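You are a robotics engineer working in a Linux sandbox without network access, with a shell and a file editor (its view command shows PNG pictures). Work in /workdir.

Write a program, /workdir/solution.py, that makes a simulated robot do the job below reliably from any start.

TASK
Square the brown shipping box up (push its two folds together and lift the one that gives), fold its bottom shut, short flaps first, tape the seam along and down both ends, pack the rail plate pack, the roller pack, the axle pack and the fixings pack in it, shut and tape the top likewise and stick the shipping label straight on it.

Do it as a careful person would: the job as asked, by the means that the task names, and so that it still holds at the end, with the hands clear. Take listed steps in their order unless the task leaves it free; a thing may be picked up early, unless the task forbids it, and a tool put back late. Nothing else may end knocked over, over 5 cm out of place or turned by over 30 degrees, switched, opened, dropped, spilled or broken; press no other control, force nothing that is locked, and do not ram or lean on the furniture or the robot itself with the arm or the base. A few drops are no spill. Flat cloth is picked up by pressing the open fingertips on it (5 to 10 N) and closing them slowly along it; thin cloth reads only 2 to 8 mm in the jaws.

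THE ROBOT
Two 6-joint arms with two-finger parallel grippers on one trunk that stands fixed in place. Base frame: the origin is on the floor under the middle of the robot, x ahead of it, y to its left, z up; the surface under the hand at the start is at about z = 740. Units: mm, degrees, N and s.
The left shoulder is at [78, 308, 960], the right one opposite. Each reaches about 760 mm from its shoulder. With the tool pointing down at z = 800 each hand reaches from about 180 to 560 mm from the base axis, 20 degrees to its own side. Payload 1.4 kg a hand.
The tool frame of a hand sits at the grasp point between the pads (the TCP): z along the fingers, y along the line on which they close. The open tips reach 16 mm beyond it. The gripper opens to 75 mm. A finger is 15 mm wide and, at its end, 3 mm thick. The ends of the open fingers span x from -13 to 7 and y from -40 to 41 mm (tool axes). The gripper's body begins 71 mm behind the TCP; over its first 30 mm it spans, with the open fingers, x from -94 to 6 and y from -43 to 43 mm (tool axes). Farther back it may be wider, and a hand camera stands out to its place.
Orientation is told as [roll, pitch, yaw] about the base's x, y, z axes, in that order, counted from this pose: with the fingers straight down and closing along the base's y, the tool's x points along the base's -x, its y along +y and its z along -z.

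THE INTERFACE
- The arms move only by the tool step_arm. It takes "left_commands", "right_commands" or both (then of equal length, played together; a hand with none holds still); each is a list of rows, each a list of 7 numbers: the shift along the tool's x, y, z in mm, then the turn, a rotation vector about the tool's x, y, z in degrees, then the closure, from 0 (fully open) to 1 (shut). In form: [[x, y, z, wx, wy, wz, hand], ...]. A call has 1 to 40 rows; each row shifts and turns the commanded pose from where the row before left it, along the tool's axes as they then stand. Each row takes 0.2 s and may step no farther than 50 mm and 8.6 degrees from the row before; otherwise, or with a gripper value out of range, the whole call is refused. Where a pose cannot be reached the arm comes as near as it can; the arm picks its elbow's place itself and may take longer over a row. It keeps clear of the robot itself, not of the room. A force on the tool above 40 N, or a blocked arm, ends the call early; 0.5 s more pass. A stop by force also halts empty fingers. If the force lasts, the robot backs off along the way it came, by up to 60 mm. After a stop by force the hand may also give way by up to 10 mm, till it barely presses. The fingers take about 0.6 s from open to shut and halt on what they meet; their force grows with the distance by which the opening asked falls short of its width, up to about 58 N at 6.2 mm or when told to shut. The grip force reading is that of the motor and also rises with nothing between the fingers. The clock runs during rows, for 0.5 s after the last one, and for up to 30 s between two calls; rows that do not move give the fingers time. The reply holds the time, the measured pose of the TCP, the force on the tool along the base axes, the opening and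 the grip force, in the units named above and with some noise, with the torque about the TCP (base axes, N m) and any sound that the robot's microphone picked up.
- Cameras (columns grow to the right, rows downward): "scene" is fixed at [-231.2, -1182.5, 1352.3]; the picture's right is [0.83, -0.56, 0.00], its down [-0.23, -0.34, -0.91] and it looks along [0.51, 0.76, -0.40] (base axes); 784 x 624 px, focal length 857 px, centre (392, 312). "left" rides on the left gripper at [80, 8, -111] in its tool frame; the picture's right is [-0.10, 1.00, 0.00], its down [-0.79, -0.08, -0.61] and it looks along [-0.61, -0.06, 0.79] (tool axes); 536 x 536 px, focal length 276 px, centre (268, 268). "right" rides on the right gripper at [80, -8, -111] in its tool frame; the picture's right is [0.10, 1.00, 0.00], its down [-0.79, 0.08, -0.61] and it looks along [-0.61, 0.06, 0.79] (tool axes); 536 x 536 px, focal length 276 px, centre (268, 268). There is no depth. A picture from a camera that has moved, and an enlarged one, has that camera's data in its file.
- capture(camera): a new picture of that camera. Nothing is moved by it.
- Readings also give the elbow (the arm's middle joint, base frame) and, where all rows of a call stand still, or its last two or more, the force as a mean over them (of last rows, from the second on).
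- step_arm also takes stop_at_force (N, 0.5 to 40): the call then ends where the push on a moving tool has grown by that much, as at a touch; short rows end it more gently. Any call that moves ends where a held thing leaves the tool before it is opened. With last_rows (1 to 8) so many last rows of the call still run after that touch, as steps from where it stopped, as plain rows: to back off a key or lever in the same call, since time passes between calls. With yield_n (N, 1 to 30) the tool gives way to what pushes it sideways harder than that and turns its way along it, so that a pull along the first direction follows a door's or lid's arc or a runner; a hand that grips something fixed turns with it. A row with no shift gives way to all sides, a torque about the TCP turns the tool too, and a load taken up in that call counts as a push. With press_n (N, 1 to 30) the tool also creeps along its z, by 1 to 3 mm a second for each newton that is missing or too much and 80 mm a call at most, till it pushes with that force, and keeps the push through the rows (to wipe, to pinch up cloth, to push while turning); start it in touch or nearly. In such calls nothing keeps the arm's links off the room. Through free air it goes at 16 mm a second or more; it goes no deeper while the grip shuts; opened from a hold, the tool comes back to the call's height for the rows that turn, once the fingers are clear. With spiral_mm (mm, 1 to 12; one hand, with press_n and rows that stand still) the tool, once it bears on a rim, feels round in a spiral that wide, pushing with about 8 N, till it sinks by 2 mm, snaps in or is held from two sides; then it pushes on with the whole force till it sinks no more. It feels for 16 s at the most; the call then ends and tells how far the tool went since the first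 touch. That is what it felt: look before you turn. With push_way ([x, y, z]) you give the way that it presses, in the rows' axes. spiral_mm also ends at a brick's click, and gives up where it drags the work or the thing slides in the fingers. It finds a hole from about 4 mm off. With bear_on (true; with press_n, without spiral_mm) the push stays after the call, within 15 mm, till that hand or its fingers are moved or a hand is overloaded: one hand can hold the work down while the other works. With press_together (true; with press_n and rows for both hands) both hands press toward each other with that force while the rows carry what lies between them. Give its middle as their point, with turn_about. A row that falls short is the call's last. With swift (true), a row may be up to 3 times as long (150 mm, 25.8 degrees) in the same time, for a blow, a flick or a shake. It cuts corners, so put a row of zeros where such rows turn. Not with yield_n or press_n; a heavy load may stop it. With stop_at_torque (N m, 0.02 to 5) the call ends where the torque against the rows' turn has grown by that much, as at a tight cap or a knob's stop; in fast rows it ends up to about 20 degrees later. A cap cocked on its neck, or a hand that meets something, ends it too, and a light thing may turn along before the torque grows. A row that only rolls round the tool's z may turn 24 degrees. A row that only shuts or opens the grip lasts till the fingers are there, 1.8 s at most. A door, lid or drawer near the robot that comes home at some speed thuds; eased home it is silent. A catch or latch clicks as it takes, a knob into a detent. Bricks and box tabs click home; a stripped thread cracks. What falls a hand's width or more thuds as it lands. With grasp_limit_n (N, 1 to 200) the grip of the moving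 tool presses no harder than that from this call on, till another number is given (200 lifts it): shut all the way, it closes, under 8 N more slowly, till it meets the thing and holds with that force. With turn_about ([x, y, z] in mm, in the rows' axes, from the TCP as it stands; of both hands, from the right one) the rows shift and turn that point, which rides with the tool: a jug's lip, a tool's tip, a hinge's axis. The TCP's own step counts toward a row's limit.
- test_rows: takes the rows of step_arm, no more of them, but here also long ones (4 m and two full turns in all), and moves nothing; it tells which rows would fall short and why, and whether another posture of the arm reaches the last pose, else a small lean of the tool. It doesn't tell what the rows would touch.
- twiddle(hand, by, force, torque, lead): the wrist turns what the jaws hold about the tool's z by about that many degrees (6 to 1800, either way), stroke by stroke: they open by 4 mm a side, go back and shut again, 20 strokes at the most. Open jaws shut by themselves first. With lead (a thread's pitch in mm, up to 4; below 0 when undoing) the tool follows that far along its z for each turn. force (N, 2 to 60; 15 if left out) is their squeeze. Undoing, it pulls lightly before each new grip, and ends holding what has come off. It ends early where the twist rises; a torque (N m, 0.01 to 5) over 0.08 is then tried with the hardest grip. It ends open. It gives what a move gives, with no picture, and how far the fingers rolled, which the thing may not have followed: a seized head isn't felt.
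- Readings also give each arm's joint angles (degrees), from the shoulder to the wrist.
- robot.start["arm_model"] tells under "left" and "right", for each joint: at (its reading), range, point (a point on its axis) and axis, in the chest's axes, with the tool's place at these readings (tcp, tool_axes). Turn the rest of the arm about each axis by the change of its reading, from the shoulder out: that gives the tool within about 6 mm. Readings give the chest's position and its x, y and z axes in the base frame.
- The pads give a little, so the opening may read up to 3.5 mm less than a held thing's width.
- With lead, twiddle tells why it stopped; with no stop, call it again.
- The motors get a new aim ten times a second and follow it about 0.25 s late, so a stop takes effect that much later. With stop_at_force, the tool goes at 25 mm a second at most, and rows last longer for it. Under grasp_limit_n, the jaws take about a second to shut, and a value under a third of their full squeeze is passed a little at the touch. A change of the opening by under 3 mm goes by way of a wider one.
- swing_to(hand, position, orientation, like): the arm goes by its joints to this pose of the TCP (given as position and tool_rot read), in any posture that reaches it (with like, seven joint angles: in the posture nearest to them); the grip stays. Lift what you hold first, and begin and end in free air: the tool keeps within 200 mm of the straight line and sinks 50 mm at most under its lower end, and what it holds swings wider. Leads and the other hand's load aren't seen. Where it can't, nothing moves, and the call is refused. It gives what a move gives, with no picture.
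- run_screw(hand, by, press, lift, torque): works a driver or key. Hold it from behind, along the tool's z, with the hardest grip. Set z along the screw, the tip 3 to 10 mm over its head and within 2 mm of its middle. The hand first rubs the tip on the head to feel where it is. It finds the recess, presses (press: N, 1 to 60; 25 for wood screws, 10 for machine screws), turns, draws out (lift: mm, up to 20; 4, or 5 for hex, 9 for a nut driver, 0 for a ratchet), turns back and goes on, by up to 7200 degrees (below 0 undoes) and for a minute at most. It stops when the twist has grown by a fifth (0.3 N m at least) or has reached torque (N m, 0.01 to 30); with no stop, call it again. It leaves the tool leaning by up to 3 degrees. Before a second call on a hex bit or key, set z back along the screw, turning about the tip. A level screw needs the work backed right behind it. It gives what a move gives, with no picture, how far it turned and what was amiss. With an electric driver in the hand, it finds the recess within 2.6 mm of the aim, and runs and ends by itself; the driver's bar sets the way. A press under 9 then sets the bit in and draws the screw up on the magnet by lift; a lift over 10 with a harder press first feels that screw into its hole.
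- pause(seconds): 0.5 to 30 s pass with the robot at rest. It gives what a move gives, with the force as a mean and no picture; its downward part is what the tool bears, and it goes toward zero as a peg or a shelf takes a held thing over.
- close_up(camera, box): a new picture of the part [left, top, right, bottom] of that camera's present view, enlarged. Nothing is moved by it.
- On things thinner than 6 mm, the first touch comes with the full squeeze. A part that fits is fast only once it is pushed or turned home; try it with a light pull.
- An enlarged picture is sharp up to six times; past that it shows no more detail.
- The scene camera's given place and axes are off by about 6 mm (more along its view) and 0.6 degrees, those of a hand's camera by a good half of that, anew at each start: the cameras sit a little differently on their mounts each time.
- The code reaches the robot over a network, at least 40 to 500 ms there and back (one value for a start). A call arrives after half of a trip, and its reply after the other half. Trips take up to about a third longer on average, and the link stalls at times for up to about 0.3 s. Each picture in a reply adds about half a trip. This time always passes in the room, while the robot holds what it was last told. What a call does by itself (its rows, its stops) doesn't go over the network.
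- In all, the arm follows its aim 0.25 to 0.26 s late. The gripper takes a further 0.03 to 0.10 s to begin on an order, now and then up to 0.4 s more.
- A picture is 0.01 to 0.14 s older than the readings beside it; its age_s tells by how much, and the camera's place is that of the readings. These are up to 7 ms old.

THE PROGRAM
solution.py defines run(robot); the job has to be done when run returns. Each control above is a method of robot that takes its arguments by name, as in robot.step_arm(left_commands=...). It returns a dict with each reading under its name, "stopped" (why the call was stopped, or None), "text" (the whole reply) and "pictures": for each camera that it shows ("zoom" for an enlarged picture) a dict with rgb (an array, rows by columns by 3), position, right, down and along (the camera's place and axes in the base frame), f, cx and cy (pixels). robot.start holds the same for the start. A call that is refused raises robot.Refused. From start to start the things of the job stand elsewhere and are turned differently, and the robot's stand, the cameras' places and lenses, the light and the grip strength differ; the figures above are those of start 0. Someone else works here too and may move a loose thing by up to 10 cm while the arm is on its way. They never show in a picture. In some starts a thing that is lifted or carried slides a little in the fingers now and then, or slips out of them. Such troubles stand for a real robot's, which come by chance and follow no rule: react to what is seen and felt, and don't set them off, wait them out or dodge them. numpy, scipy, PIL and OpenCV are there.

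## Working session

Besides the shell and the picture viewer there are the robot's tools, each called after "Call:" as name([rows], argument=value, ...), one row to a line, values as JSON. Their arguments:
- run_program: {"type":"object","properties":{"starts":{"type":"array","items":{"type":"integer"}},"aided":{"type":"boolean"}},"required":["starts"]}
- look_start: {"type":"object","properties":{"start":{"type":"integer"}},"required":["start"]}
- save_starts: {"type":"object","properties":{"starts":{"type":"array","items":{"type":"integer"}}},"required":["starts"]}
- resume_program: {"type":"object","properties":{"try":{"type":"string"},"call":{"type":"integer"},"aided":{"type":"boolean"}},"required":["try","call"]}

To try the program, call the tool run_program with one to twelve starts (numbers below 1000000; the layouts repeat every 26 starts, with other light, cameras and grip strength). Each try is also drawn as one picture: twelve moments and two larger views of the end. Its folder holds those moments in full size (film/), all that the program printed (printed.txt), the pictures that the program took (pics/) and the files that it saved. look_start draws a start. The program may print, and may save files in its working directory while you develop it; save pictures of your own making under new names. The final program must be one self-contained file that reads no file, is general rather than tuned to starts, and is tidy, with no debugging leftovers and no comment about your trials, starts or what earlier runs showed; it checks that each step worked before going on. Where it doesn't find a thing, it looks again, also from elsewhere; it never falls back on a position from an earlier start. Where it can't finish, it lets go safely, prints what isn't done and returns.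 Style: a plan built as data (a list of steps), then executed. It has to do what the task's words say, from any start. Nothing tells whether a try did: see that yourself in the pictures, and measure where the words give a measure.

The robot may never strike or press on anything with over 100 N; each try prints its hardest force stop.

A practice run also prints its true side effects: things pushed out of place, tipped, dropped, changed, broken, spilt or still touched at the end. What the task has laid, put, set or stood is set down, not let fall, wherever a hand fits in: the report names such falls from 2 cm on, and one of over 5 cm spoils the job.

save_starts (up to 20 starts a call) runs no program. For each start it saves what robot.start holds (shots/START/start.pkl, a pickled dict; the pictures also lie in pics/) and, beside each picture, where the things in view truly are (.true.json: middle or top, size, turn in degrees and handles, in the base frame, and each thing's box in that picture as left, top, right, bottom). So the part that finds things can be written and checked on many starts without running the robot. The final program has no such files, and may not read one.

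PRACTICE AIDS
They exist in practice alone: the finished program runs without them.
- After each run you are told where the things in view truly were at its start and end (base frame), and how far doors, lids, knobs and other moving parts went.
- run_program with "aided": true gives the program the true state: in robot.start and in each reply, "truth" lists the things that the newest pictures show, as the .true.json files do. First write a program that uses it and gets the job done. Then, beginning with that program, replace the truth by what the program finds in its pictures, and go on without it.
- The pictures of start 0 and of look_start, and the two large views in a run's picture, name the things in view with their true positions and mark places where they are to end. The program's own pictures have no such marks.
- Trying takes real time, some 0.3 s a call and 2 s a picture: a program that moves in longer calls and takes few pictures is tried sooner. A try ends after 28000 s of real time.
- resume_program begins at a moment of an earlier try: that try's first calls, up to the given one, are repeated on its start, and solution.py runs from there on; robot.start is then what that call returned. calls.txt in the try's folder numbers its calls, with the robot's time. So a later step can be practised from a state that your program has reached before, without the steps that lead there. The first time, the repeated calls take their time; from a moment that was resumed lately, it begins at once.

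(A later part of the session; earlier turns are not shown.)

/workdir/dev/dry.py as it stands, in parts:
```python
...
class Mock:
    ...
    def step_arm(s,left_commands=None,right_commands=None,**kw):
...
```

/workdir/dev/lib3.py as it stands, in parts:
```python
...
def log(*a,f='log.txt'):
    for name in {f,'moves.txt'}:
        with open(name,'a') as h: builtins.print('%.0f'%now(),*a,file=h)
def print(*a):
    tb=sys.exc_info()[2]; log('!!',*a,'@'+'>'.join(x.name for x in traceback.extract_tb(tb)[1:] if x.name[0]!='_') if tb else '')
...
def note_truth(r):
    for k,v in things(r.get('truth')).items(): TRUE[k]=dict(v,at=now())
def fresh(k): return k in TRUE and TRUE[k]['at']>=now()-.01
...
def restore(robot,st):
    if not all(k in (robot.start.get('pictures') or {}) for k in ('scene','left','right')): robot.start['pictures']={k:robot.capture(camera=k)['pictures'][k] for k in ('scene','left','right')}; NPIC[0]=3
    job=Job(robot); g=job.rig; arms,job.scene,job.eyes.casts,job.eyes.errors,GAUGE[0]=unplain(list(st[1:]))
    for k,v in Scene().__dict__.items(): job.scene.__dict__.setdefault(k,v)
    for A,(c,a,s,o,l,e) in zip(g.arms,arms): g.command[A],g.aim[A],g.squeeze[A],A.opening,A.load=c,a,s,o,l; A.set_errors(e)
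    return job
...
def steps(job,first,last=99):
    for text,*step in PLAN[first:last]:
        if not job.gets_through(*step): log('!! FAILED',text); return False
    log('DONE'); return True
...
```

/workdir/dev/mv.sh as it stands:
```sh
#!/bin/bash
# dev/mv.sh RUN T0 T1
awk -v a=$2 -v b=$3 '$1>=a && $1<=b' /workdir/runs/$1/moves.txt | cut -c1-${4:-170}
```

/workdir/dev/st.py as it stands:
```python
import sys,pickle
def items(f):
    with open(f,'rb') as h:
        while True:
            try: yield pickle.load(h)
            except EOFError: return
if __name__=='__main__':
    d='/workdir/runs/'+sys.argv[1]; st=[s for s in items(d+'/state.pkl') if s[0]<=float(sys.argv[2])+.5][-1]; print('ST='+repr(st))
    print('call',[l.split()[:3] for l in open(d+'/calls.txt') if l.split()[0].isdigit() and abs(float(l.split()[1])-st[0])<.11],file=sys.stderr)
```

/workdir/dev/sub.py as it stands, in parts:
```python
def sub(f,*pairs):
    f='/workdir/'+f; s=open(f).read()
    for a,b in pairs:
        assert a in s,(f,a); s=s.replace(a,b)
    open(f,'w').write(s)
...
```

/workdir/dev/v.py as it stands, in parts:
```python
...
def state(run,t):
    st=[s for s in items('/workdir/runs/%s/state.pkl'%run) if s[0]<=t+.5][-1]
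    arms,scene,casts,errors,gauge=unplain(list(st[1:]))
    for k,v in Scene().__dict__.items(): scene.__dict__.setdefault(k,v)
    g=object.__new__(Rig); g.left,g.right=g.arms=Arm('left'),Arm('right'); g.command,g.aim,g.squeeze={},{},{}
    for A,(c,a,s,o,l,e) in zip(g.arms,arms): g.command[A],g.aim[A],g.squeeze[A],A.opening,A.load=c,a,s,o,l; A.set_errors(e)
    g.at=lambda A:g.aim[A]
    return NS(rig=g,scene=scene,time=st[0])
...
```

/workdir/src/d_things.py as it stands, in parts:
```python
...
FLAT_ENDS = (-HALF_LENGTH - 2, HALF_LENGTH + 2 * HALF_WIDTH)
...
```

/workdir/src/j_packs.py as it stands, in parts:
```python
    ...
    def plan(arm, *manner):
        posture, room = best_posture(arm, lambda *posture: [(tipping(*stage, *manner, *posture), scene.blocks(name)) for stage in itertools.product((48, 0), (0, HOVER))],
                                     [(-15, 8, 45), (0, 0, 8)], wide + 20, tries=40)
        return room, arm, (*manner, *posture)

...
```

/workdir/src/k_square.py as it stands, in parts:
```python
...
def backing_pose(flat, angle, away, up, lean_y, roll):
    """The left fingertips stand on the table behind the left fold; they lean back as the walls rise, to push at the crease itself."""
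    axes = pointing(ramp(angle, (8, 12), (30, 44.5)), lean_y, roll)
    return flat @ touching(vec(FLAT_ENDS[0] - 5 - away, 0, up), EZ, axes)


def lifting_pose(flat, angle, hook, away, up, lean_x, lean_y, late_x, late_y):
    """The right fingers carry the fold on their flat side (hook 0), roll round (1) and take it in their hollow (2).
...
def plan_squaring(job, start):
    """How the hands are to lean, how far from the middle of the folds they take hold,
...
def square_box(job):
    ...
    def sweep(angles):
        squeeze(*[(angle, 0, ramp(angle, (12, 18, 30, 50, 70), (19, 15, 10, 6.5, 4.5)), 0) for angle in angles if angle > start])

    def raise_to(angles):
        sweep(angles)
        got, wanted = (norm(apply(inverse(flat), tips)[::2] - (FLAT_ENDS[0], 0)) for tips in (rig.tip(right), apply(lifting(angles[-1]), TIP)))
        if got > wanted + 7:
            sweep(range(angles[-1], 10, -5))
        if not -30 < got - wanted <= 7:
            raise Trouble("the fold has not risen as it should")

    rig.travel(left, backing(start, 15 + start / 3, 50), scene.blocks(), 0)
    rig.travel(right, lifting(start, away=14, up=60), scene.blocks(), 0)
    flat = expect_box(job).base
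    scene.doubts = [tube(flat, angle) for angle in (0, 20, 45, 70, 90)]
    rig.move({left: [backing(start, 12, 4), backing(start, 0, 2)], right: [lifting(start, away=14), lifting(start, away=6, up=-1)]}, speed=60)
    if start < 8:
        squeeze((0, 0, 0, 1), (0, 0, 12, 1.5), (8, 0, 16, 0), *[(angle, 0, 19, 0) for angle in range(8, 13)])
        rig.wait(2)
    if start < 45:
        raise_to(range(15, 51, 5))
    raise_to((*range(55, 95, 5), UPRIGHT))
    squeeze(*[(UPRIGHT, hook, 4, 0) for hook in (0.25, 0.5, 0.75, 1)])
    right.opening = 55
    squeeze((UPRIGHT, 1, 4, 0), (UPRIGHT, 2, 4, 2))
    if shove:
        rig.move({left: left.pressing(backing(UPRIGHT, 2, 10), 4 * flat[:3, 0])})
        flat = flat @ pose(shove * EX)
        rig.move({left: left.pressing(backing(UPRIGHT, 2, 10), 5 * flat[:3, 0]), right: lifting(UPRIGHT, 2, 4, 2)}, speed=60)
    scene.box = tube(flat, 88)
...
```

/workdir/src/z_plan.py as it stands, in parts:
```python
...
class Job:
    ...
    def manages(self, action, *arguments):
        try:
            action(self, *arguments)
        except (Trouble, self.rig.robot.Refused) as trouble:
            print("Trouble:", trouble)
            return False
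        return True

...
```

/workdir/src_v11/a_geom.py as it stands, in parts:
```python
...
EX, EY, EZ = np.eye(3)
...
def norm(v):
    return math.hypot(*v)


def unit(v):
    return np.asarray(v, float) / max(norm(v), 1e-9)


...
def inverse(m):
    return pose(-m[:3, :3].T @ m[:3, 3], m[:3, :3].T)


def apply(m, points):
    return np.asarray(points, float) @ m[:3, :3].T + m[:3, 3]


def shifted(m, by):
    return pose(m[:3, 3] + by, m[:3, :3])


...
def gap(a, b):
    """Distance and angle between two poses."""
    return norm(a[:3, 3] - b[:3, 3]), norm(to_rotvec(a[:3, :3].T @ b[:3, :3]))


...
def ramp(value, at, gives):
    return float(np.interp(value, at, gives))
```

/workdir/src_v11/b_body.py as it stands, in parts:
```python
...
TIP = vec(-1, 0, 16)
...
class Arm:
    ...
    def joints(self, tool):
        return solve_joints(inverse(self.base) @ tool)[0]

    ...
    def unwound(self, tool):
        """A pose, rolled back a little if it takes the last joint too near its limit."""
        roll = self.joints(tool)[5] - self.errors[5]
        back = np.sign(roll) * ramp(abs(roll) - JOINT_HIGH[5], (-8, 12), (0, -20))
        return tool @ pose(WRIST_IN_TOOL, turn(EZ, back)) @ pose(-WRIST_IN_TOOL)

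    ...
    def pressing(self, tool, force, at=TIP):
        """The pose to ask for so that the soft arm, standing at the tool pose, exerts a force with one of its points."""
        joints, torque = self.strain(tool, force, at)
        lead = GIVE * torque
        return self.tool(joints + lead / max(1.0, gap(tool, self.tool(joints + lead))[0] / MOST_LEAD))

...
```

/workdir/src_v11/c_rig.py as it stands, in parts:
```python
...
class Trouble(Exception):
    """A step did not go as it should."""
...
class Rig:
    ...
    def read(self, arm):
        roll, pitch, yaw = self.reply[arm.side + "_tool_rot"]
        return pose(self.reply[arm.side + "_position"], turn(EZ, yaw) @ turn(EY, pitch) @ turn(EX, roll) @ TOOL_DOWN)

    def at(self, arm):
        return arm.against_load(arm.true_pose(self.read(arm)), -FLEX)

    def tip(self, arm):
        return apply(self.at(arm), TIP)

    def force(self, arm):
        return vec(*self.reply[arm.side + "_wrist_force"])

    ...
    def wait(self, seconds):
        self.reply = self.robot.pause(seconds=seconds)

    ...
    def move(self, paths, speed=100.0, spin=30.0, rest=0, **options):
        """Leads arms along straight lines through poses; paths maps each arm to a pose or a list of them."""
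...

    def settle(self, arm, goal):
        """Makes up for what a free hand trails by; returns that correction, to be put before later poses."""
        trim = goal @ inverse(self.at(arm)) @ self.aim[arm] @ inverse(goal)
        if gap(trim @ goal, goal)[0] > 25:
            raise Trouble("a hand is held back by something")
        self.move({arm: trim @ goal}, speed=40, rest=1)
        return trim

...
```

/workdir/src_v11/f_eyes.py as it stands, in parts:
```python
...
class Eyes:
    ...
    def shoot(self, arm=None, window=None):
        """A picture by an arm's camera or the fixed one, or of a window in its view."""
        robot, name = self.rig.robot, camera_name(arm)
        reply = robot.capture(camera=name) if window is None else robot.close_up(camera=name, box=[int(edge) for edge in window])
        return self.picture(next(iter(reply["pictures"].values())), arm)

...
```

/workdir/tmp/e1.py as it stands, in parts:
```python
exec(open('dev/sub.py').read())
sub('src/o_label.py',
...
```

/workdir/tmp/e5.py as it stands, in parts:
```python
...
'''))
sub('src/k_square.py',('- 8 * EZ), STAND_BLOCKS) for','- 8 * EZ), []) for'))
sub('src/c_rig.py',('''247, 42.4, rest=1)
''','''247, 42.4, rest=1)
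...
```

```bash
cd /workdir && ls runs/072_start145 runs/072_start145/film; dev/mv.sh 072_start145 455 530 200; cat dev/exp.sh; cat dev/lib3.py | head -150
```

```text
runs/072_start145:
calls.txt
film
film.png
log.txt
moves.txt
pics
printed.txt
solution.py
state.pkl
vision.pkl

runs/072_start145/film:
00_0s.png
01_20s.png
02_51s.png
03_71s.png
04_125s.png
05_158s.png
06_225s.png
07_295s.png
08_388s.png
09_485s.png
10_551s.png
11_591s.png
460 travel R 254,-304,84 F-1,0,0 
462 settle R 255,-302,59 F-1,0,0 
463 grip_hand R 257,-297,14 F3,0,-1 
465 grip R 256,-297,13 F0,-1,1 
467 take_gun R 305,-111,116 F-1,1,-4 
467   pin 21 -50,76,44,-48,3
467   choose left 28 -60,38
473 travel L -61,2,267 F-1,-1,-1 
474 settle L -60,1,265 F0,1,0 
475 hold_seam L -57,-1,231 F3,1,2 
478 hold_seam L -63,0,190 F-1,0,15 
485 travel R 192,9,181 F0,1,0  heard: thud
485 !! sound travel heard: thud
485   in_hand  NONE q0.00/8.0 ['gun']
485 !! Trouble: the tape gun has slipped @tape_seam>roll_tape_on>check_gun_in_hand
485 == let_go (793)
485 == ease_off 0 (793)
486 ease_off L -53,-1,205 F-3,0,3 R 247,16,369 F0,0,0 
486 !! Trouble: stopped in row 1 (right hand): the held thing left the tool; the commanded pose is now the measured one @ease_off>move
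486 == ease_off 8 (794)
488 ease_off L -54,4,213 F-1,0,2 R 255,18,380 F-2,-1,1 
489 jaws R 255,18,380 F0,1,0 
492 travel L -365,199,353 F1,0,0 
496 travel R 119,-283,353 F1,0,0 
497 == look_again (801)
497   box 3 T1 482,-85,-63 s1 90,90,52,53  q0.62/1.5 
497 == see_gun (833)
497   gun 3 872,-255,85  q0.99/3.8
497 == see_pack rail plate (835)
497   pack 3 rail 465,396,12  q0.13/7.3
497 == see_pack roller (837)
497   pack 3 roll 548,338,4  q1.00/2.6
497 == see_pack axle (838)
497   pack 3 axle 491,266,-31  q1.00/2.3
497 == see_pack fixings (839)
497   pack 3 fixi 586,178,-5  q0.89/3.1
497 == carry_box [[   0.7    0.7    0.   453. ]
514 travel L -166,3,131 F0,0,0 
517 travel R 172,3,138 F2,2,0 
517   box 2 T1 479,-91,-63 s0 90,90,54,53  q0.91/1.9 
520 carry_box L -124,-1,136 F-10,0,-1 R 123,0,133 F9,0,-1 
524 carry_box L -41,-93,180 F-10,-3,2 R 186,-18,152 F6,2,-1 
525 carry_box L -34,-94,171 F-10,-3,6 R 191,-15,147 F9,3,3 
528 carry_box L -95,-108,127 F1,0,0 R 223,-11,142 F-2,0,2 
528   box 2 T1 460,-174,-43 s0 90,90,53,53  q0.86/1.9 
528 == tape_seam (863)
528 !! Trouble: the tape gun is out of reach @tape_seam>take_gun>slide_gun>swing_handle_in
528 == let_go (866)
528 == ease_off 0 (866)
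#!/bin/bash
# usage: dev/exp.sh [TRY TIME] < extra code   (when resuming: defines ST and prints the call number)
cd /workdir; cat > dev/cur_exp.py; ( cat src/[a-z]_*.py dev/lib3.py; [ -n "$1" ] && python3 dev/st.py $1 $2; cat dev/cur_exp.py ) > solution.py; python3 -c "import solution" && echo built


# ---- dev harness
import pickle, time, builtins, sys, traceback
np.set_printoptions(precision=1, suppress=True, linewidth=170)
JOB=[None]; TRUE={}; GAUGE=[np.eye(4)]; T0=time.time(); NPIC=[0]
def now(): return JOB[0].rig.reply['time'] if JOB[0] else 0
def log(*a,f='log.txt'):
    for name in {f,'moves.txt'}:
        with open(name,'a') as h: builtins.print('%.0f'%now(),*a,file=h)
def print(*a):
    tb=sys.exc_info()[2]; log('!!',*a,'@'+'>'.join(x.name for x in traceback.extract_tb(tb)[1:] if x.name[0]!='_') if tb else '')
I=lambda v: ','.join('%d' % round(x) for x in v)
def things(t):
    if isinstance(t, dict): t = t.get('things', t)
    return {x['name'].replace('brown shipping box ', ''): x for x in t or []}
def note_truth(r):
    for k,v in things(r.get('truth')).items(): TRUE[k]=dict(v,at=now())
def fresh(k): return k in TRUE and TRUE[k]['at']>=now()-.01
def true_state():
    t=TRUE; g=lambda k: '%d'%t[k]['now'] if fresh(k) and 'now' in t[k] else '?'
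    w=g('left wall') if g('left wall')!='?' else g('right wall')
    fl=lambda e: '/'.join(g('%s %s flap'%(k,e)) for k in ('left','right','back','front'))
    return 'W%s b%s t%s'%(w,fl('bottom'),fl('top')) if t else ''
def true_middle():
    t=TRUE
    for a,b in (('left wall','right wall'),('brown shipping box','back wall')):
        if fresh(a) and fresh(b):
            yaw=heading(np.subtract(t['right wall']['centre'],t['left wall']['centre'])) if a=='left wall' else t['brown shipping box']['yaw']
            return flat_pose(*np.add(t[a]['centre'],t[b]['centre'])/2,wrap(yaw+80,180)-80)
def true_roll():
    for s in SIDES:
        if fresh(s+' wall') and fresh(s+' top flap') and TRUE[s+' top flap']['now']<20:
            d=np.subtract(TRUE[s+' top flap']['centre'],TRUE[s+' wall']['centre']); return ['r%d'%(round(heading((-np.sign(d[0])*-norm(d[:2]),-d[2]))/2)*2%360)]
    return []
def true_frame(k): return flat_pose(*TRUE[k]['centre'],TRUE[k]['yaw']) if fresh(k) else None
def err(mine,true,per=360):
    if true is None or mine is None: return ''
    d=place_of(GAUGE[0]@mine)-place_of(true); return 'err %s'%I([d[0],d[1],wrap(d[2],per)])
def plain(o):
    if isinstance(o,np.ndarray): return ('np',o.tolist())
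    if isinstance(o,(Box,Scene,Load)): return (type(o).__name__,plain(o.__dict__))
    if isinstance(o,Picture): return ('Picture',plain(dict(index=o.index,cast=o.cast,camera=o.camera,balls=o.balls.round(1),side=camera_name(o.arm),errors=o.arm.errors if o.arm else 0)))
    if isinstance(o,dict): return {k:plain(v) for k,v in o.items()}
    if isinstance(o,(list,tuple)): return [plain(v) for v in o]
    return o.item() if isinstance(o,np.generic) else o
def unplain(o):
    if isinstance(o,tuple):
        if o[0]=='np': return np.array(o[1]) if o[1]!=[] else np.zeros((0,4))
        if o[0]=='Picture': return load_picture(unplain(o[1]))
        x=object.__new__(globals()[o[0]]); x.__dict__.update(unplain(o[1])); return x
    if isinstance(o,dict): return {k:unplain(v) for k,v in o.items()}
    return [unplain(v) for v in o] if isinstance(o,list) else o
def record(f,*item):
    with open(f,'ab') as h: pickle.dump((now(),*plain(item)),h)
def save_state(job):
    g=job.rig; record('state.pkl',[[g.command[A],g.aim[A],g.squeeze[A],A.opening,A.load,A.errors] for A in g.arms],job.scene,job.eyes.casts,job.eyes.errors,GAUGE[0])
def restore(robot,st):
    if not all(k in (robot.start.get('pictures') or {}) for k in ('scene','left','right')): robot.start['pictures']={k:robot.capture(camera=k)['pictures'][k] for k in ('scene','left','right')}; NPIC[0]=3
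    job=Job(robot); g=job.rig; arms,job.scene,job.eyes.casts,job.eyes.errors,GAUGE[0]=unplain(list(st[1:]))
    for k,v in Scene().__dict__.items(): job.scene.__dict__.setdefault(k,v)
    for A,(c,a,s,o,l,e) in zip(g.arms,arms): g.command[A],g.aim[A],g.squeeze[A],A.opening,A.load=c,a,s,o,l; A.set_errors(e)
    return job
def hook(owner,name):
    def deco(f):
        old=getattr(owner,name) if owner else globals()[name]
        def _w(*a,**k): return f(old,*a,**k)
        setattr(owner,name,_w) if owner else globals().__setitem__(name,_w)
    return deco
@hook(Job,'__init__')
def _h(old,job,robot): old(job,robot); JOB[0]=job; note_truth(robot.start)
@hook(Job,'manages')
def _h(old,job,action,*a):
    log('==',action.__name__,*[x for x in a if not isinstance(x,list)],'(%d)'%(time.time()-T0))
    try: return old(job,action,*a)
    except Exception: log('CRASH',traceback.format_exc()[-900:]); raise
@hook(Picture,'balance')
def _h(old,p,cast): old(p,cast); p.cast=np.array(cast)
@hook(Eyes,'shoot')
def _h(old,eyes,*a):
    robot=eyes.rig.robot
    class Spy:
        def __getattr__(s,k):
            def call(**kw): r=getattr(robot,k)(**kw); note_truth(r); return r
            return call
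    eyes.rig.robot=Spy()
    try: p=old(eyes,*a)
    finally: eyes.rig.robot=robot
    p.index=NPIC[0]; NPIC[0]+=1; return p
@hook(Rig,'move')
def _h(old,g,paths,*a,**k):
    f=sys._getframe(2); tag=f.f_code.co_name[:9]
    try: old(g,paths,*a,**k)
    finally:
        note_truth(g.reply); job=JOB[0]; save_state(job); s=job.scene; F=s.box.frame if s.box is not None else np.eye(4)
        if tag in('square_bo','squeeze'): F=s.box.base
        snd=[l for l in g.reply['text'].splitlines() if 'heard' in l.lower()]; m=true_middle()
        full=true_state().split()+true_roll()+([I([*(inverse(GAUGE[0])@m)[:3,3],place_of(m)[2]])] if m is not None else []); st=' '.join(w for w in full if w not in getattr(log,'st',())); log.st=full
        log(tag,*['%s %s F%s'%(A.side[0].upper(),I(apply(inverse(F),g.tip(A) if A.load.name!='gun' else (g.at(A)@inverse(A.load.grip))[:3,3])),I(F[:3,:3].T@g.force(A))) for A in paths],'| '+st if st else '',*snd,f='moves.txt')
        if 'out of reach' in g.reply['text']: log('!! text',[l for l in g.reply['text'].splitlines() if 'out of reach' in l][0][:250])
        if any(w in ' '.join(snd) for w in ('thud','crack')): log('!! sound',tag,*snd)
LAST=[None]
@hook(None,'fit')
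def _h(old,*a,**k): LAST[0]=r=old(*a,**k); return r
Q=lambda: 'q%.2f/%.1f'%(LAST[0][1],max(LAST[0][2][:3]))
@hook(None,'calibrate')
def _h(old,eyes,pictures,*a):
    record('vision.pkl','calibrate',pictures); F=old(eyes,pictures,*a); T=true_frame('brown shipping box')
    if F is not None and T is not None: GAUGE[0]=pose(level(apply(T,85*EX)-apply(F,85*EX)))
    log('calibrated',Q(),I(GAUGE[0][:2,3]),*[I(a.errors[3:7]) for a in eyes.rig.arms]); return F
def finder(name,say):
    @hook(None,name)
    def _h(old,*a):
        record('vision.pkl',name,*a); r=old(*a); log(' ',name[5:] if 'find' in name else name,len(a[0]) if isinstance(a[0],list) else '',*(['NONE',Q(),[x for x in a if isinstance(x,str)]] if r is None else say(r,*a))); return r
finder('find_pack',lambda r,p,name,*a:(name[:4],I(place_of(r)),err(r,true_frame(name+' pack'),180),Q()))
finder('find_gun',lambda r,*a:(I(place_of(r)),err(r@pose((-139,52,0)),true_frame('red tape gun')),Q()))
finder('find_feeder',lambda r,*a:(I(place_of(r)),err(r@pose(rot=turn(EZ,-90)),true_frame('shipping label')),Q()))
finder('find_box',lambda r,*a:('T%d'%r.turns,I(place_of(r.frame)),'s%d'%r.skew,I(r.upper.values()),err(r.frame,true_middle()),Q(),true_state()))
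finder('find_in_hand',lambda r,p,name,s,grip:(name[:4],I(r[:3,3]-grip[:3,3]),I(to_rotvec(grip[:3,:3].T@r[:3,:3]))))
finder('taped',lambda r,*a:(r,))
@hook(None,'fit_on_table')
def _h(old,pics,colour,solids,guesses,*a,**k):
    r=old(pics,colour,solids,guesses,*a,**k); who=sys._getframe(2).f_code.co_name
    if who in('centre_in_box','<lambda>'):
        record('vision.pkl','fit_on_table',pics,colour,solids,guesses,*a); log('  lies',colour[:4],'NONE' if r is None else I(place_of(inverse(guesses[0])@r)),Q(),*(['true',np.round(place_of(inverse(true_middle())@true_frame(colour+' pack'))[:2]-STACKS[colour][:2],1)] if colour in STACKS and fresh(colour+' pack') and true_middle() is not None else []))
    return r
@hook(None,'find_board')
def _h(old,table,flat): r=old(table,flat); log('  board',I(place_of(r)),'edges',I(find_table_edges(table))); return r
@hook(None,'choose')
def _h(old,arm,*a,**k):
    p,r=best_posture(arm,*a,**k); log('  choose',arm.side,round(r),I(p),f='log.txt' if r<5 else 'moves.txt')
    if r<-8: raise Trouble("the %s arm has no room for this" % arm.side)
    return p
@hook(None,'plan_pinning')
def _h(old,job,box,tries):
    r=old(job,box,tries)
    if tries>100: log('  pin',round(r[1]),I(r[0]))
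    return r
def steps(job,first,last=99):
    for text,*step in PLAN[first:last]:
        if not job.gets_through(*step): log('!! FAILED',text); return False
    log('DONE'); return True
def explain(g,arm,goal,blocks):
    out=[]; o=g.other(arm).shape(g.at(g.other(arm)))[0]
    for e in (g.aim[arm],goal):
        b,sp=arm.shape(e); c=clearances(b,blocks); k=int(c.argmin()); B=min(blocks,key=lambda x:clearances(b[k:k+1],[x])[0])
        out.append('[q%s spare%d ball%d:%d vs %s other%d]'%(I(arm.joints(e)-arm.errors[:6]),sp,k,c[k],I(B[1]),between(b,o)))
    return ' '.join(out)
@hook(Rig,'travel')
def _h(old,g,arm,goal,blocks,*a):
```

View /workdir/runs/072_start145/film/09_485s.png

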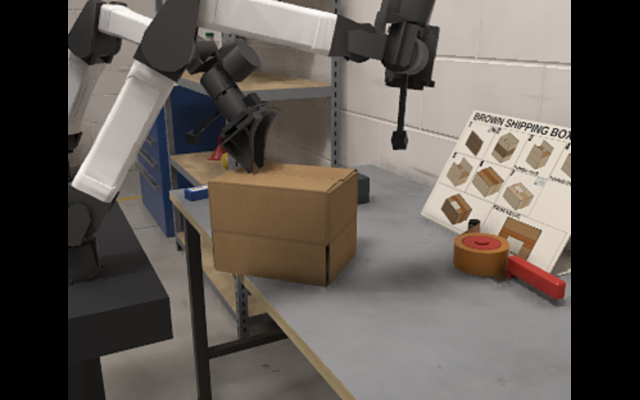

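```bash
cd /workdir && cat > tmp/t.py <<'EOF'
import glob,re
n=0
for d in sorted(glob.glob('/workdir/runs/06[369]*')+glob.glob('/workdir/runs/07[02]*')):
    L=open(d+'/moves.txt').read().splitlines()
    t0=None
    for i,l in enumerate(L):
        w=l.split()
        if len(w)>1 and w[1]=='take_gun': t0=float(w[0]); n+=1
        if t0 and ('thud' in l or 'held thing left' in l or 'gun has turned' in l or 'gun has slipped' in l) and float(w[0])-t0<120:
            g=[m for m in L[i:i+80] if re.search(r' gun \d+ ',m)]
            print(d[-12:],'+%d'%(float(w[0])-t0),l[:95],'=>',' '.join(g[0].split()[3:4]) if g else ''); t0=None
print(n)
EOF
python3 tmp/t.py; dev/mv.sh 072_start106 440 540 120
```

```text
/063_start54 +78 498 travel R 328,-257,182 F1,0,0  heard: thud => 683,-438,96
/063_start70 +12 508 travel R 352,-117,264 F4,2,0 | b93/92/82/83 t0/?/1/0 390,-149,876,-55 heard: thud => 651,-383,110
/063_start72 +13 670 travel R 313,-42,304 F4,1,2 | t0/0/1/1 heard: thud => NONE
/063_start93 +26 862 roll R 161,17,332 F-1,-1,-1 | t0/2/1/1 heard: thud => 837,-303,101
/066_start61 +16 553 !! Trouble: the tape gun has turned in the fingers @tape_seam>roll_tape_on>check_gun_in_han => 615,-445,39
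/066_start68 +12 422 !! Trouble: stopped in row 21 (right hand): the held thing left the tool; the commanded pos => 612,-294,102
072_start108 +21 604 !! Trouble: the tape gun has turned in the fingers @tape_seam>roll_tape_on>check_gun_in_han => 552,-523,20
072_start108 +87 788 !! Trouble: stopped in row 1 (right hand): the held thing left the tool; the commanded pose => NONE
072_start124 +17 954 !! Trouble: the tape gun has turned in the fingers @tape_seam>roll_tape_on>check_gun_in_han => 638,-448,39
072_start145 +18 485 travel R 192,9,181 F0,1,0  heard: thud => 872,-255,85
119
442 travel R 311,-203,82 F0,0,1 
444 settle R 314,-202,60 F0,0,0 
445 grip_hand R 315,-195,15 F0,-1,0 
447 grip R 314,-195,15 F-2,0,1 
449 take_gun R 348,-5,116 F1,-1,-5 
449   pin 29 -38,67,35,-34,-77
449   choose left 29 -61,32
456 travel L -63,-3,270 F-4,1,-2 
457 settle L -60,0,264 F-5,0,-4 
458 hold_seam L -60,1,229 F4,-1,2 
460 hold_seam L -66,0,188 F-1,-1,17 
467 travel R 181,-1,151 F4,1,-3 
467   in_hand  gun -2,0,0 0,1,0
467   box 2 T1 380,-176,-51 s0 90,90,90,90  q0.81/1.5 
470 roll R 151,-1,141 F1,0,-5 
470   in_hand  gun 0,0,0 0,0,0
471 roll R 146,1,142 F1,1,-4 
473 roll R 125,-2,145 F6,0,-4  heard: rip
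473 == check_gun_in_hand (788)
473   in_hand  gun 0,0,0 0,0,0
474 roll R 125,-2,158 F5,-1,-6  heard: rip
476 roll R 124,-1,180 F5,-1,-5  heard: rip
477 roll R 124,-2,190 F4,0,-6 
478 roll R 81,-7,210 F1,0,-4  heard: rip
481 roll R 107,7,204 F0,-1,3 
482 roll R 98,3,204 F3,2,3 
483 roll R 71,2,204 F2,0,4  heard: rip
485 roll R 40,1,204 F1,-1,4  heard: rip
487 roll_tape L -66,2,218 F-5,0,-2 
489 travel L -38,66,224 F1,0,0 
491 roll_tape L -40,66,188 F0,1,11 
491 == check_gun_in_hand (810)
491   in_hand  gun 0,0,0 0,0,0
494 roll R -4,-1,202 F1,0,2  heard: rip
496 roll R -40,-5,199 F1,0,3  heard: rip
499 roll R -71,-4,201 F1,0,2  heard: rip, rip
501 roll R -100,-5,200 F0,0,2  heard: rip
503 roll R -118,-2,199 F0,-2,4  heard: rip
504 roll R -136,2,196 F1,-1,-4 
505 roll R -153,2,182 F1,0,-4 
506 roll R -141,3,170 F-2,1,-4 
507 roll R -141,3,169 F0,-1,-4 
509 roll R -137,-3,164 F-5,0,-4 L -42,65,187 F4,1,13  heard: rip
510 roll R -138,0,152 F-5,-1,-3 L -42,65,187 F4,1,13 
511 roll R -138,0,139 F-5,0,-3 L -42,65,187 F3,1,13  heard: rip
514 roll_tape R -215,-45,202 F0,0,-6 L -41,65,188 F-1,0,10  heard: snap
515 roll_tape L -39,66,220 F-5,-2,-1 
524 travel R 349,5,104 F1,0,-4 
526 lay_gun_d R 349,5,28 F-1,-1,-4 
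527 lay_gun_d R 319,-185,16 F-2,-1,0 
529 jaws R 319,-186,13 F1,0,0 
531 lay_gun_d R 317,-200,86 F0,0,0 
531   gun 2 604,-443,41  q1.00/2.0
534 travel L -133,-14,277 F0,-1,0 
```

```bash
cd /workdir && cat dev/st.py; grep -n "squeeze" runs/069_start81/moves.txt | head -5; cat > tmp/t.py <<'EOF'
exec(open('dev/v.py').read())
for run,t in (('072_start125',180),('072_start111',0),('072_start127',0),('072_start122',0)):
    if not t: t=[float(l.split()[0]) for l in open('runs/%s/moves.txt'%run) if 'square_bo L' in l][0]-1
    job=state(run,t); p=max(plan_squaring(job,0),key=lambda p:p[0]); print(run,p[0],p[1],p[2],p[3][1,3])
    flat=job.scene.box.base; R=job.rig.right; L=job.rig.left
    tool,c=lifting_pose(flat@p[3],12,0,-18,0,*p[2]); cmd=R.pressing(R.unwound(tool),-19*flat[:3,0],c)
    print(' q',R.joints(tool),'cmd',R.joints(cmd),gap(tool,cmd),gap(tool,R.unwound(tool)))
    j2=state(run,t+6 if run!='072_start125' else 189)
EOF
python3 tmp/t.py; sed -n 95,112p runs/072_start125/calls.txt | cut -c1-200
```

```text
import sys,pickle
def items(f):
    with open(f,'rb') as h:
        while True:
            try: yield pickle.load(h)
            except EOFError: return
if __name__=='__main__':
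    d='/workdir/runs/'+sys.argv[1]; st=[s for s in items(d+'/state.pkl') if s[0]<=float(sys.argv[2])+.5][-1]; print('ST='+repr(st))
    print('call',[l.split()[:3] for l in open(d+'/calls.txt') if l.split()[0].isdigit() and abs(float(l.split()[1])-st[0])<.11],file=sys.stderr)
66:159 squeeze L -124,6,3 F-13,0,6 R 275,3,38 F12,-1,2 | W14 392,-246,766,-64
67:164 squeeze L -125,4,3 F-4,0,3 R 233,3,119 F5,1,2 | W46 t0/0/0/? 383,-225,806,-64
68:167 squeeze L -125,4,3 F-3,2,3 R 100,1,151 F1,1,0 | W98 t0/0/?/0 352,-164,830,-64
69:170 squeeze L -126,4,3 F-4,1,3 R 118,5,153 F1,2,2 | b0/0/?/1 r358 347,-166,830,-66
70:172 squeeze L -126,4,3 F-4,0,3 R 133,-3,137 F0,0,3 | r0 356,-162,829,-62
072_start125 6.627211241663963 [-2.2  8. ] [ 0.1 22.8  2.7  0. ] 0.0
 q [ -9.1  61.5  54.6  45.6  13.1 -34.3] cmd [ -5.2  62.4  56.2  56.   23.4 -31.3] (89.81702824846919, 17.786464441003492) (0.0, 0.0)
072_start111 1.9644589234944778 [-14.4  -3.3] [ 4.  35.   0.1 -0. ] -16.0
 q [-30.2  36.1 107.9  10.6  23.5 -44.3] cmd [-27.6  37.3 110.5  22.8  31.8 -41.5] (90.50952332604325, 19.427339384018058) (0.0, 0.0)
072_start127 7.571067811865559 [-2.2  8. ] [ 0. 12.  0.  0.] 0.0
 q [-33.6  39.8  94.5  37.2   7.  -40.1] cmd [-30.7  40.9  96.9  49.8  17.3 -36.9] (89.56670464778345, 19.596906401527008) (0.0, 0.0)
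072_start122 7.571067811865516 [-2.2  8. ] [ 0. 12.  0.  0.] 0.0
 q [-26.8  20.  125.7  23.9   5.1 -26.6] cmd [-23.7  20.9 128.   34.6  19.6 -22.7] (88.57398160935065, 20.748646252360416) (0.0, 0.0)
95 227.1 s capture
96 232.3 s step_arm
97 234.8 s step_arm
98 235.1 s capture
99 235.7 s capture
100 236.2 s capture
101 246.1 s step_arm
102 250.8 s step_arm
103 251.2 s capture
104 251.7 s capture
105 252.2 s capture
106 264.9 s step_arm
107 269.6 s step_arm
108 270.0 s capture
109 270.6 s capture
110 271.1 s capture
111 283.1 s step_arm
112 286.4 s step_arm
```

```bash
cd /workdir && cat > tmp/sq.py <<'EOF'
def run(robot):
    job=restore(robot,ST); rig,scene=job.rig,job.scene; left,right=rig.arms
    flat=scene.box.base
    room, back_lean, lift_lean, aside, shove = max(plan_squaring(job, 0), key=lambda plan: plan[0])
    def backing(angle, away=0, up=0): return backing_pose(flat @ aside, angle, away, up, *back_lean)
    def lifting(angle, hook=0, push=0, down=0, away=0, up=0):
        tool, contact = lifting_pose(flat @ aside, angle, hook, away - ramp(push, (10, 20), (0, 20)), up, *lift_lean)
        return right.pressing(right.unwound(tool), -push * flat[:3, 0] - down * EZ, contact)
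    def squeeze(*stages):
        rig.move({left: [left.pressing(backing(angle), 0.8 * push * flat[:3, 0] - ramp(push, (3, 12), (3, 8)) * EZ)
                         for angle, _, push, _ in stages], right: [lifting(*stage) for stage in stages]}, speed=80, spin=40, rest=1)
    def tell(what):
        job.eyes.shoot(); R=inverse(flat)@rig.at(right); L=inverse(flat)@rig.at(left)
        log(what,[(k,round(TRUE[k]['now'],1)) for k in ('left wall','right wall') if fresh(k)],'Rtip',apply(R,TIP),'Rz',R[:3,2]*100,'Ry',R[:3,1]*100,'Lz',L[:3,2]*100,'F',flat[:3,:3].T@rig.force(right))
    squeeze((0, 0, 0, 1), (0, 0, 12, 1.5), (8, 0, 16, 0), *[(angle, 0, 19, 0) for angle in range(8, 13)]); tell('at12')
EOF
(cat tmp/sq.py; cat <<'EOF'
    for w in (2,4,8):
        rig.wait(w); tell('wait%d'%w)
    for lx in (-6,-12,6,12):
        lift_lean[0]=lx; squeeze((12,0,19,0)); rig.wait(2); tell('lean%d'%lx)
EOF
) | dev/exp.sh 072_start125 184
```

```text
builtcall [['77', '184.5', 's']]
```

Call:
resume_program(try="072_start125", call=77, aided=true)

```text
start 125: the program crashed; ended at 221 s after 16 calls; force stops 1, the hardest at 40 N; side effects: order left is still touched; order back is still touched; picture: runs/073_start125/film.png
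truly, at the start (base frame, mm): brown shipping box middle [483.0, -123.0, 742.0], turned -63.0 degrees; rail plate pack middle [451.0, 241.0, 754.0], turned -11.0 degrees; brown shipping box inside top [443.0, -143.0, 828.0], turned -63.0 degrees; roller pack middle [717.0, 240.0, 755.0], turned -25.0 degrees; axle pack middle [542.0, 135.0, 751.0], turned -54.0 degrees; fixings pack middle [421.0, 84.0, 757.0], turned 36.0 degrees; shipping label middle [693.0, 101.0, 815.0], turned -100.0 degrees; brown shipping box left bottom flap middle [387.0, -133.0, 749.0], turned to 0.0 degrees (shut 90.0, open 0.0); brown shipping box front bottom flap middle [399.0, -166.0, 742.0], turned to 0.0 degrees (shut 90.0, open 0.0); brown shipping box left wall middle [466.0, -92.0, 749.0], turned to 2.0 degrees (shut 90.0, open 0.0); brown shipping box left top flap middle [546.0, -50.0, 749.0], turned to 0.0 degrees (shut 90.0, open 0.0); brown shipping box front top flap middle [566.0, -80.0, 742.0], turned to 0.0 degrees (shut 90.0, open 0.0); brown shipping box back bottom flap middle [478.0, -317.0, 752.0], turned to 0.0 degrees (shut 90.0, open 0.0); brown shipping box back wall middle [561.0, -274.0, 752.0], turned to 178.0 degrees (shut 90.0, open 0.0); brown shipping box right bottom flap middle [497.0, -346.0, 745.0], turned to -0.0 degrees (shut 90.0, open 0.0)
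truly, at the end (base frame, mm): brown shipping box middle [471.0, -119.0, 742.0], turned -67.0 degrees; rail plate pack middle [451.0, 241.0, 754.0], turned -11.0 degrees; brown shipping box inside top [430.0, -136.0, 828.0], turned -67.0 degrees; roller pack middle [717.0, 240.0, 755.0], turned -25.0 degrees; axle pack middle [361.0, 420.0, 751.0], turned 21.0 degrees; fixings pack middle [374.0, 352.0, 757.0], turned 9.0 degrees; shipping label middle [693.0, 101.0, 815.0], turned -100.0 degrees; brown shipping box right wall middle [550.0, -308.0, 745.0], turned to 2.0 degrees (shut 90.0, open 0.0); brown shipping box left wall middle [458.0, -86.0, 749.0], turned to 2.0 degrees (shut 90.0, open 0.0); red tape gun middle [619.0, -499.0, 769.0], turned 33.0 degrees; brown shipping box right bottom flap middle [467.0, -342.0, 745.0], turned to 0.0 degrees (shut 90.0, open 0.0); brown shipping box back wall middle [537.0, -275.0, 752.0], turned to 178.0 degrees (shut 90.0, open 0.0); brown shipping box left bottom flap middle [375.0, -121.0, 749.0], turned to 0.0 degrees (shut 90.0, open 0.0); brown shipping box left top flap middle [541.0, -51.0, 749.0], turned to 0.0 degrees (shut 90.0, open 0.0); brown shipping box back bottom flap middle [450.0, -312.0, 752.0], turned to 0.0 degrees (shut 90.0, open 0.0); brown shipping box back top flap middle [623.0, -239.0, 752.0], turned to 0.0 degrees (shut 90.0, open 0.0)
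truly, parts that move: brown shipping box left bottom flap turns from 90 (shut) to 0 (open) degrees: 0 at the start, 0 to 0 on the way, 0 at the end; brown shipping box front bottom flap turns from 90 (shut) to 0 (open) degrees: 0 at the start, 0 to 0 on the way, 0 at the end; brown shipping box left wall turns from 90 (shut) to 0 (open) degrees: 2 at the start, 2 to 2.1 on the way, 2 at the end; brown shipping box left top flap turns from 90 (shut) to 0 (open) degrees: 0 at the start, 0 to 0 on the way, 0 at the end; brown shipping box front top flap turns from 90 (shut) to 0 (open) degrees: 0 at the start, 0 to 0 on the way, 0 at the end; brown shipping box back bottom flap turns from 90 (shut) to 0 (open) degrees: 0 at the start, 0 to 0 on the way, 0 at the end; brown shipping box back wall turns from 90 (shut) to 0 (open) degrees: 178 at the start, 177.9 to 178 on the way, 178 at the end; brown shipping box right bottom flap turns from 90 (shut) to 0 (open) degrees: -0 at the start, -0 to -0 on the way, 0 at the end
Traceback (most recent call last):
  File "solution.py", line 2744, in run
    lift_lean[0]=lx; squeeze((12,0,19,0)); rig.wait(2); tell('lean%d'%lx)
                     ~~~~~~~^^^^^^^^^^^^^
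  File "solution.py", line 2735, in squeeze
    rig.move({left: [left.pressing(backing(angle), 0.8 * push * flat[:3, 0] - ramp(push, (3, 12), (3, 8)) * EZ)
    ~~~~~~~~^^^^^^^^^^^^^^^^^^^^^^^^^^^^^^^^^^^^^^^^^^^^^^^^^^^^^^^^^^^^^^^^^^^^^^^^^^^^^^^^^^^^^^^^^^^^^^^^^^^
  File "solution.py", line 2637, in _w
    def _w(*a,**k): return f(old,*a,**k)
                           ~^^^^^^^^^^^^
  File "solution.py", line 2663, in _h
    try: old(g,paths,*a,**k)
         ~~~^^^^^^^^^^^^^^^^
  File "solution.py", line 453, in move
    raise Trouble(stop or "a pose was out of reach")
<run_path>.Trouble: stopped in row 2 (right hand): the force on the tool passed its limit at 40 N (the readings are from after the stop); the commanded pose is now the measured one
```

```bash
cd /workdir && cat runs/073_start125/moves.txt | cut -c1-220
```

```text
195 squeeze L -128,0,5 F-15,-1,9 R 273,1,38 F12,-1,1 | W2 b0/0/0/0 t0/?/0/? r0 518,-188,766,-62
195 at12 [('left wall', 2.0), ('right wall', 2.0)] Rtip [273.3   1.2  37.6] Rz [ -0.1  38.7 -92.2] Ry [-100.    -0.7   -0.2] Lz [ 69.3  -2.6 -72. ] F [12.2 -0.9  0.7]
198 wait2 [('left wall', 2.0), ('right wall', 2.0)] Rtip [273.3   1.3  37.7] Rz [ -0.1  38.7 -92.2] Ry [-100.    -0.7   -0.2] Lz [ 69.3  -2.6 -72. ] F [12.7 -0.5  0.1]
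204 wait4 [('left wall', 2.0), ('right wall', 2.0)] Rtip [273.3   1.6  38. ] Rz [ -0.2  38.7 -92.2] Ry [-100.    -0.9   -0.1] Lz [ 69.3  -2.6 -72. ] F [12.6 -0.3  0.3]
213 wait8 [('left wall', 2.1), ('right wall', 2.1)] Rtip [273.6   2.1  38.5] Rz [ -0.   38.7 -92.2] Ry [-100.    -0.8   -0.3] Lz [ 69.4  -2.6 -71.9] F [12.5 -0.   1. ]
215 squeeze L -128,0,5 F-14,0,10 R 272,4,44 F10,-2,2 | 519,-186,770,-62
218 lean-6 [('left wall', 2.1), ('right wall', 2.1)] Rtip [271.9   3.7  43.7] Rz [ -8.8  37.9 -92.1] Ry [-99.6  -4.5   7.7] Lz [ 69.4  -2.6 -71.9] F [ 9.8 -2.   0.3]
220 squeeze L -131,-1,5 F-1,-2,1 R 286,-29,-1 F0,0,0 | t0/?/?/? 504,-197,747,-67
```

```bash
cd /workdir && (cat tmp/sq.py; cat <<'EOF'
    for n in (16,20,24):
        way=rig.command[right][:3,:3].T@-flat[:3,0]
        rig.reply=robot.step_arm(right_commands=[[0,0,0,0,0,0,1.0]]*15,press_n=n,push_way=way.tolist()); note_truth(rig.reply)
        log(rig.reply['stopped'],[l for l in rig.reply['text'].splitlines() if 'press' in l or 'push' in l]); tell('press%d'%n)
        if TRUE['left wall']['now']>6: break
    squeeze((12,0,19,0)); tell('after')
    squeeze(*[(angle, 0, ramp(angle, (12, 18, 30, 50, 70), (19, 15, 10, 6.5, 4.5)), 0) for angle in range(15,51,5)]); tell('50')
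EOF
) | dev/exp.sh 072_start125 184
```

```text
builtcall [['77', '184.5', 's']]
```

Call:
resume_program(try="072_start125", call=77, aided=true)

```text
start 125: the program ran to its end; ended at 206 s after 12 calls; force stops 0; side effects: order right is still touched; order left is still touched; picture: runs/074_start125/film.png
truly, at the start (base frame, mm): brown shipping box middle [483.0, -123.0, 742.0], turned -63.0 degrees; rail plate pack middle [451.0, 241.0, 754.0], turned -11.0 degrees; brown shipping box inside top [443.0, -143.0, 828.0], turned -63.0 degrees; roller pack middle [717.0, 240.0, 755.0], turned -25.0 degrees; axle pack middle [542.0, 135.0, 751.0], turned -54.0 degrees; fixings pack middle [421.0, 84.0, 757.0], turned 36.0 degrees; shipping label middle [693.0, 101.0, 815.0], turned -100.0 degrees; brown shipping box left bottom flap middle [387.0, -133.0, 749.0], turned to 0.0 degrees (shut 90.0, open 0.0); brown shipping box front bottom flap middle [399.0, -166.0, 742.0], turned to 0.0 degrees (shut 90.0, open 0.0); brown shipping box left wall middle [466.0, -92.0, 749.0], turned to 2.0 degrees (shut 90.0, open 0.0); brown shipping box left top flap middle [546.0, -50.0, 749.0], turned to 0.0 degrees (shut 90.0, open 0.0); brown shipping box front top flap middle [566.0, -80.0, 742.0], turned to 0.0 degrees (shut 90.0, open 0.0); brown shipping box back bottom flap middle [478.0, -317.0, 752.0], turned to 0.0 degrees (shut 90.0, open 0.0); brown shipping box back wall middle [561.0, -274.0, 752.0], turned to 178.0 degrees (shut 90.0, open 0.0); brown shipping box right bottom flap middle [497.0, -346.0, 745.0], turned to -0.0 degrees (shut 90.0, open 0.0)
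truly, at the end (base frame, mm): brown shipping box middle [484.0, -112.0, 743.0], turned -61.0 degrees; rail plate pack middle [451.0, 241.0, 754.0], turned -11.0 degrees; roller pack middle [717.0, 240.0, 755.0], turned -25.0 degrees; shipping label middle [693.0, 101.0, 815.0], turned -100.0 degrees; brown shipping box left wall middle [450.0, -52.0, 814.0], turned to 52.6 degrees (shut 90.0, open 0.0); brown shipping box right wall middle [569.0, -263.0, 810.0], turned to 52.6 degrees (shut 90.0, open 0.0); brown shipping box left bottom flap middle [371.0, -96.0, 814.0], turned to 0.0 degrees (shut 90.0, open 0.0); brown shipping box right bottom flap middle [490.0, -307.0, 809.0], turned to -0.0 degrees (shut 90.0, open 0.0); brown shipping box back wall middle [535.0, -203.0, 881.0], turned to 127.4 degrees (shut 90.0, open 0.0); brown shipping box left top flap middle [528.0, -7.0, 814.0], turned to 0.0 degrees (shut 90.0, open 0.0); brown shipping box right top flap middle [647.0, -219.0, 809.0], turned to -0.0 degrees (shut 90.0, open 0.0); brown shipping box back bottom flap middle [453.0, -249.0, 881.0], turned to 0.0 degrees (shut 90.0, open 0.0); brown shipping box front bottom flap middle [402.0, -158.0, 743.0], turned to 0.2 degrees (shut 90.0, open 0.0); brown shipping box back top flap middle [617.0, -157.0, 881.0], turned to 0.0 degrees (shut 90.0, open 0.0); brown shipping box front top flap middle [565.0, -66.0, 743.0], turned to 0.0 degrees (shut 90.0, open 0.0); red tape gun middle [619.0, -499.0, 769.0], turned 33.0 degrees
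truly, parts that move: brown shipping box left bottom flap turns from 90 (shut) to 0 (open) degrees: 0 at the start, 0 to 0 on the way, 0 at the end; brown shipping box front bottom flap turns from 90 (shut) to 0 (open) degrees: 0 at the start, 0 to 0.2 on the way, 0.2 at the end; brown shipping box left wall turns from 90 (shut) to 0 (open) degrees: 2 at the start, 2 to 52.6 on the way, 52.6 at the end; brown shipping box left top flap turns from 90 (shut) to 0 (open) degrees: 0 at the start, 0 to 0 on the way, 0 at the end; brown shipping box front top flap turns from 90 (shut) to 0 (open) degrees: 0 at the start, 0 to 0 on the way, 0 at the end; brown shipping box back bottom flap turns from 90 (shut) to 0 (open) degrees: 0 at the start, 0 to 0 on the way, 0 at the end; brown shipping box back wall turns from 90 (shut) to 0 (open) degrees: 178 at the start, 127.4 to 178 on the way, 127.4 at the end; brown shipping box right bottom flap turns from 90 (shut) to 0 (open) degrees: -0 at the start, -0 to -0 on the way, -0 at the end
```

```bash
cd /workdir && cat runs/074_start125/moves.txt | cut -c1-320
```

```text
195 squeeze L -128,0,5 F-15,-2,8 R 273,1,37 F13,1,1 | W2 b0/0/0/0 t0/?/0/? r0 518,-188,766,-63
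195 at12 [('left wall', 2.0), ('right wall', 2.0)] Rtip [273.3   1.   36.8] Rz [ -0.7  38.2 -92.4] Ry [-100.    -1.     0.3] Lz [ 69.4  -2.3 -71.9] F [13.4  0.9  0.7]
199 None []
199 press16 [('left wall', 19.1), ('right wall', 19.1)] Rtip [266.4   5.3  47.7] Rz [  3.   40.2 -91.5] Ry [-99.9   0.3  -3.2] Lz [ 69.4  -2.3 -71.9] F [14.6 -0.9  2.5]
201 squeeze L -128,0,5 F-15,0,10 R 266,5,48 F13,-1,3 | W19 518,-184,772,-62
201 after [('left wall', 19.1), ('right wall', 19.1)] Rtip [266.3   5.4  47.9] Rz [  3.   40.2 -91.5] Ry [-99.9   0.3  -3.2] Lz [ 69.4  -2.3 -71.9] F [13.5 -0.9  3.1]
205 squeeze L -129,0,4 F-7,-2,5 R 217,13,129 F5,0,3 | W52 510,-158,812,-61
205 50 [('left wall', 52.6), ('right wall', 52.6)] Rtip [217.2  12.7 128.9] Rz [  0.1  39.3 -92. ] Ry [-100.    -0.5   -0.3] Lz [ 69.7  -3.4 -71.6] F [ 4.9 -0.2  3.4]
```

```bash
cd /workdir && cat > tmp/e.py <<'EOF'
exec(open('dev/sub.py').read())
sub('src/c_rig.py',
('''    def settle(self, arm, goal):
''','''    def press(self, arm, force):
        """Pushes for a moment with more force than the soft joints give by leading; the command follows what the hand yields."""
        way, before = unit(force), self.tip(arm)
        self.move({arm: self.aim[arm]}, rest=14, press_n=norm(force), push_way=(way @ self.command[arm][:3, :3]).tolist())
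        self.command[arm] = shifted(self.command[arm], way * (way @ (self.tip(arm) - before)))
        self.adrift.add(arm)

    def settle(self, arm, goal):
'''))
sub('src/k_square.py',
('''    def raise_to(angles):
        sweep(angles)
        got, wanted = (norm(apply(inverse(flat), tips)[::2] - (FLAT_ENDS[0], 0)) for tips in (rig.tip(right), apply(lifting(angles[-1]), TIP)))
        if got > wanted + 7:
            sweep(range(angles[-1], 10, -5))
        if not -30 < got - wanted <= 7:
            raise Trouble("the fold has not risen as it should")
''','''    def raise_to(angles, harder=()):
        """A box that rises as one flat board is lowered again and squeezed harder."""
        sweep(angles)
        got, wanted = (norm(apply(inverse(flat), tips)[::2] - (FLAT_ENDS[0], 0)) for tips in (rig.tip(right), apply(lifting(angles[-1]), TIP)))
        if got > wanted + 7:
            sweep([*range(angles[-1], 10, -5), 12])
            if harder:
                rig.press(right, -harder[0] * flat[:3, 0])
                return raise_to(angles, harder[1:])
        if not -30 < got - wanted <= 7:
            raise Trouble("the fold has not risen as it should")
'''),
("        raise_to(range(15, 51, 5))\n","        raise_to(range(15, 51, 5), harder=(16, 20))\n"))
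EOF
python3 tmp/e.py; cat <<'EOF' | dev/exp.sh 072_start125 184
def run(robot):
    job=restore(robot,ST); job.manages(let_go); steps(job,2,3)
EOF
```

```text
builtcall [['77', '184.5', 's']]
```

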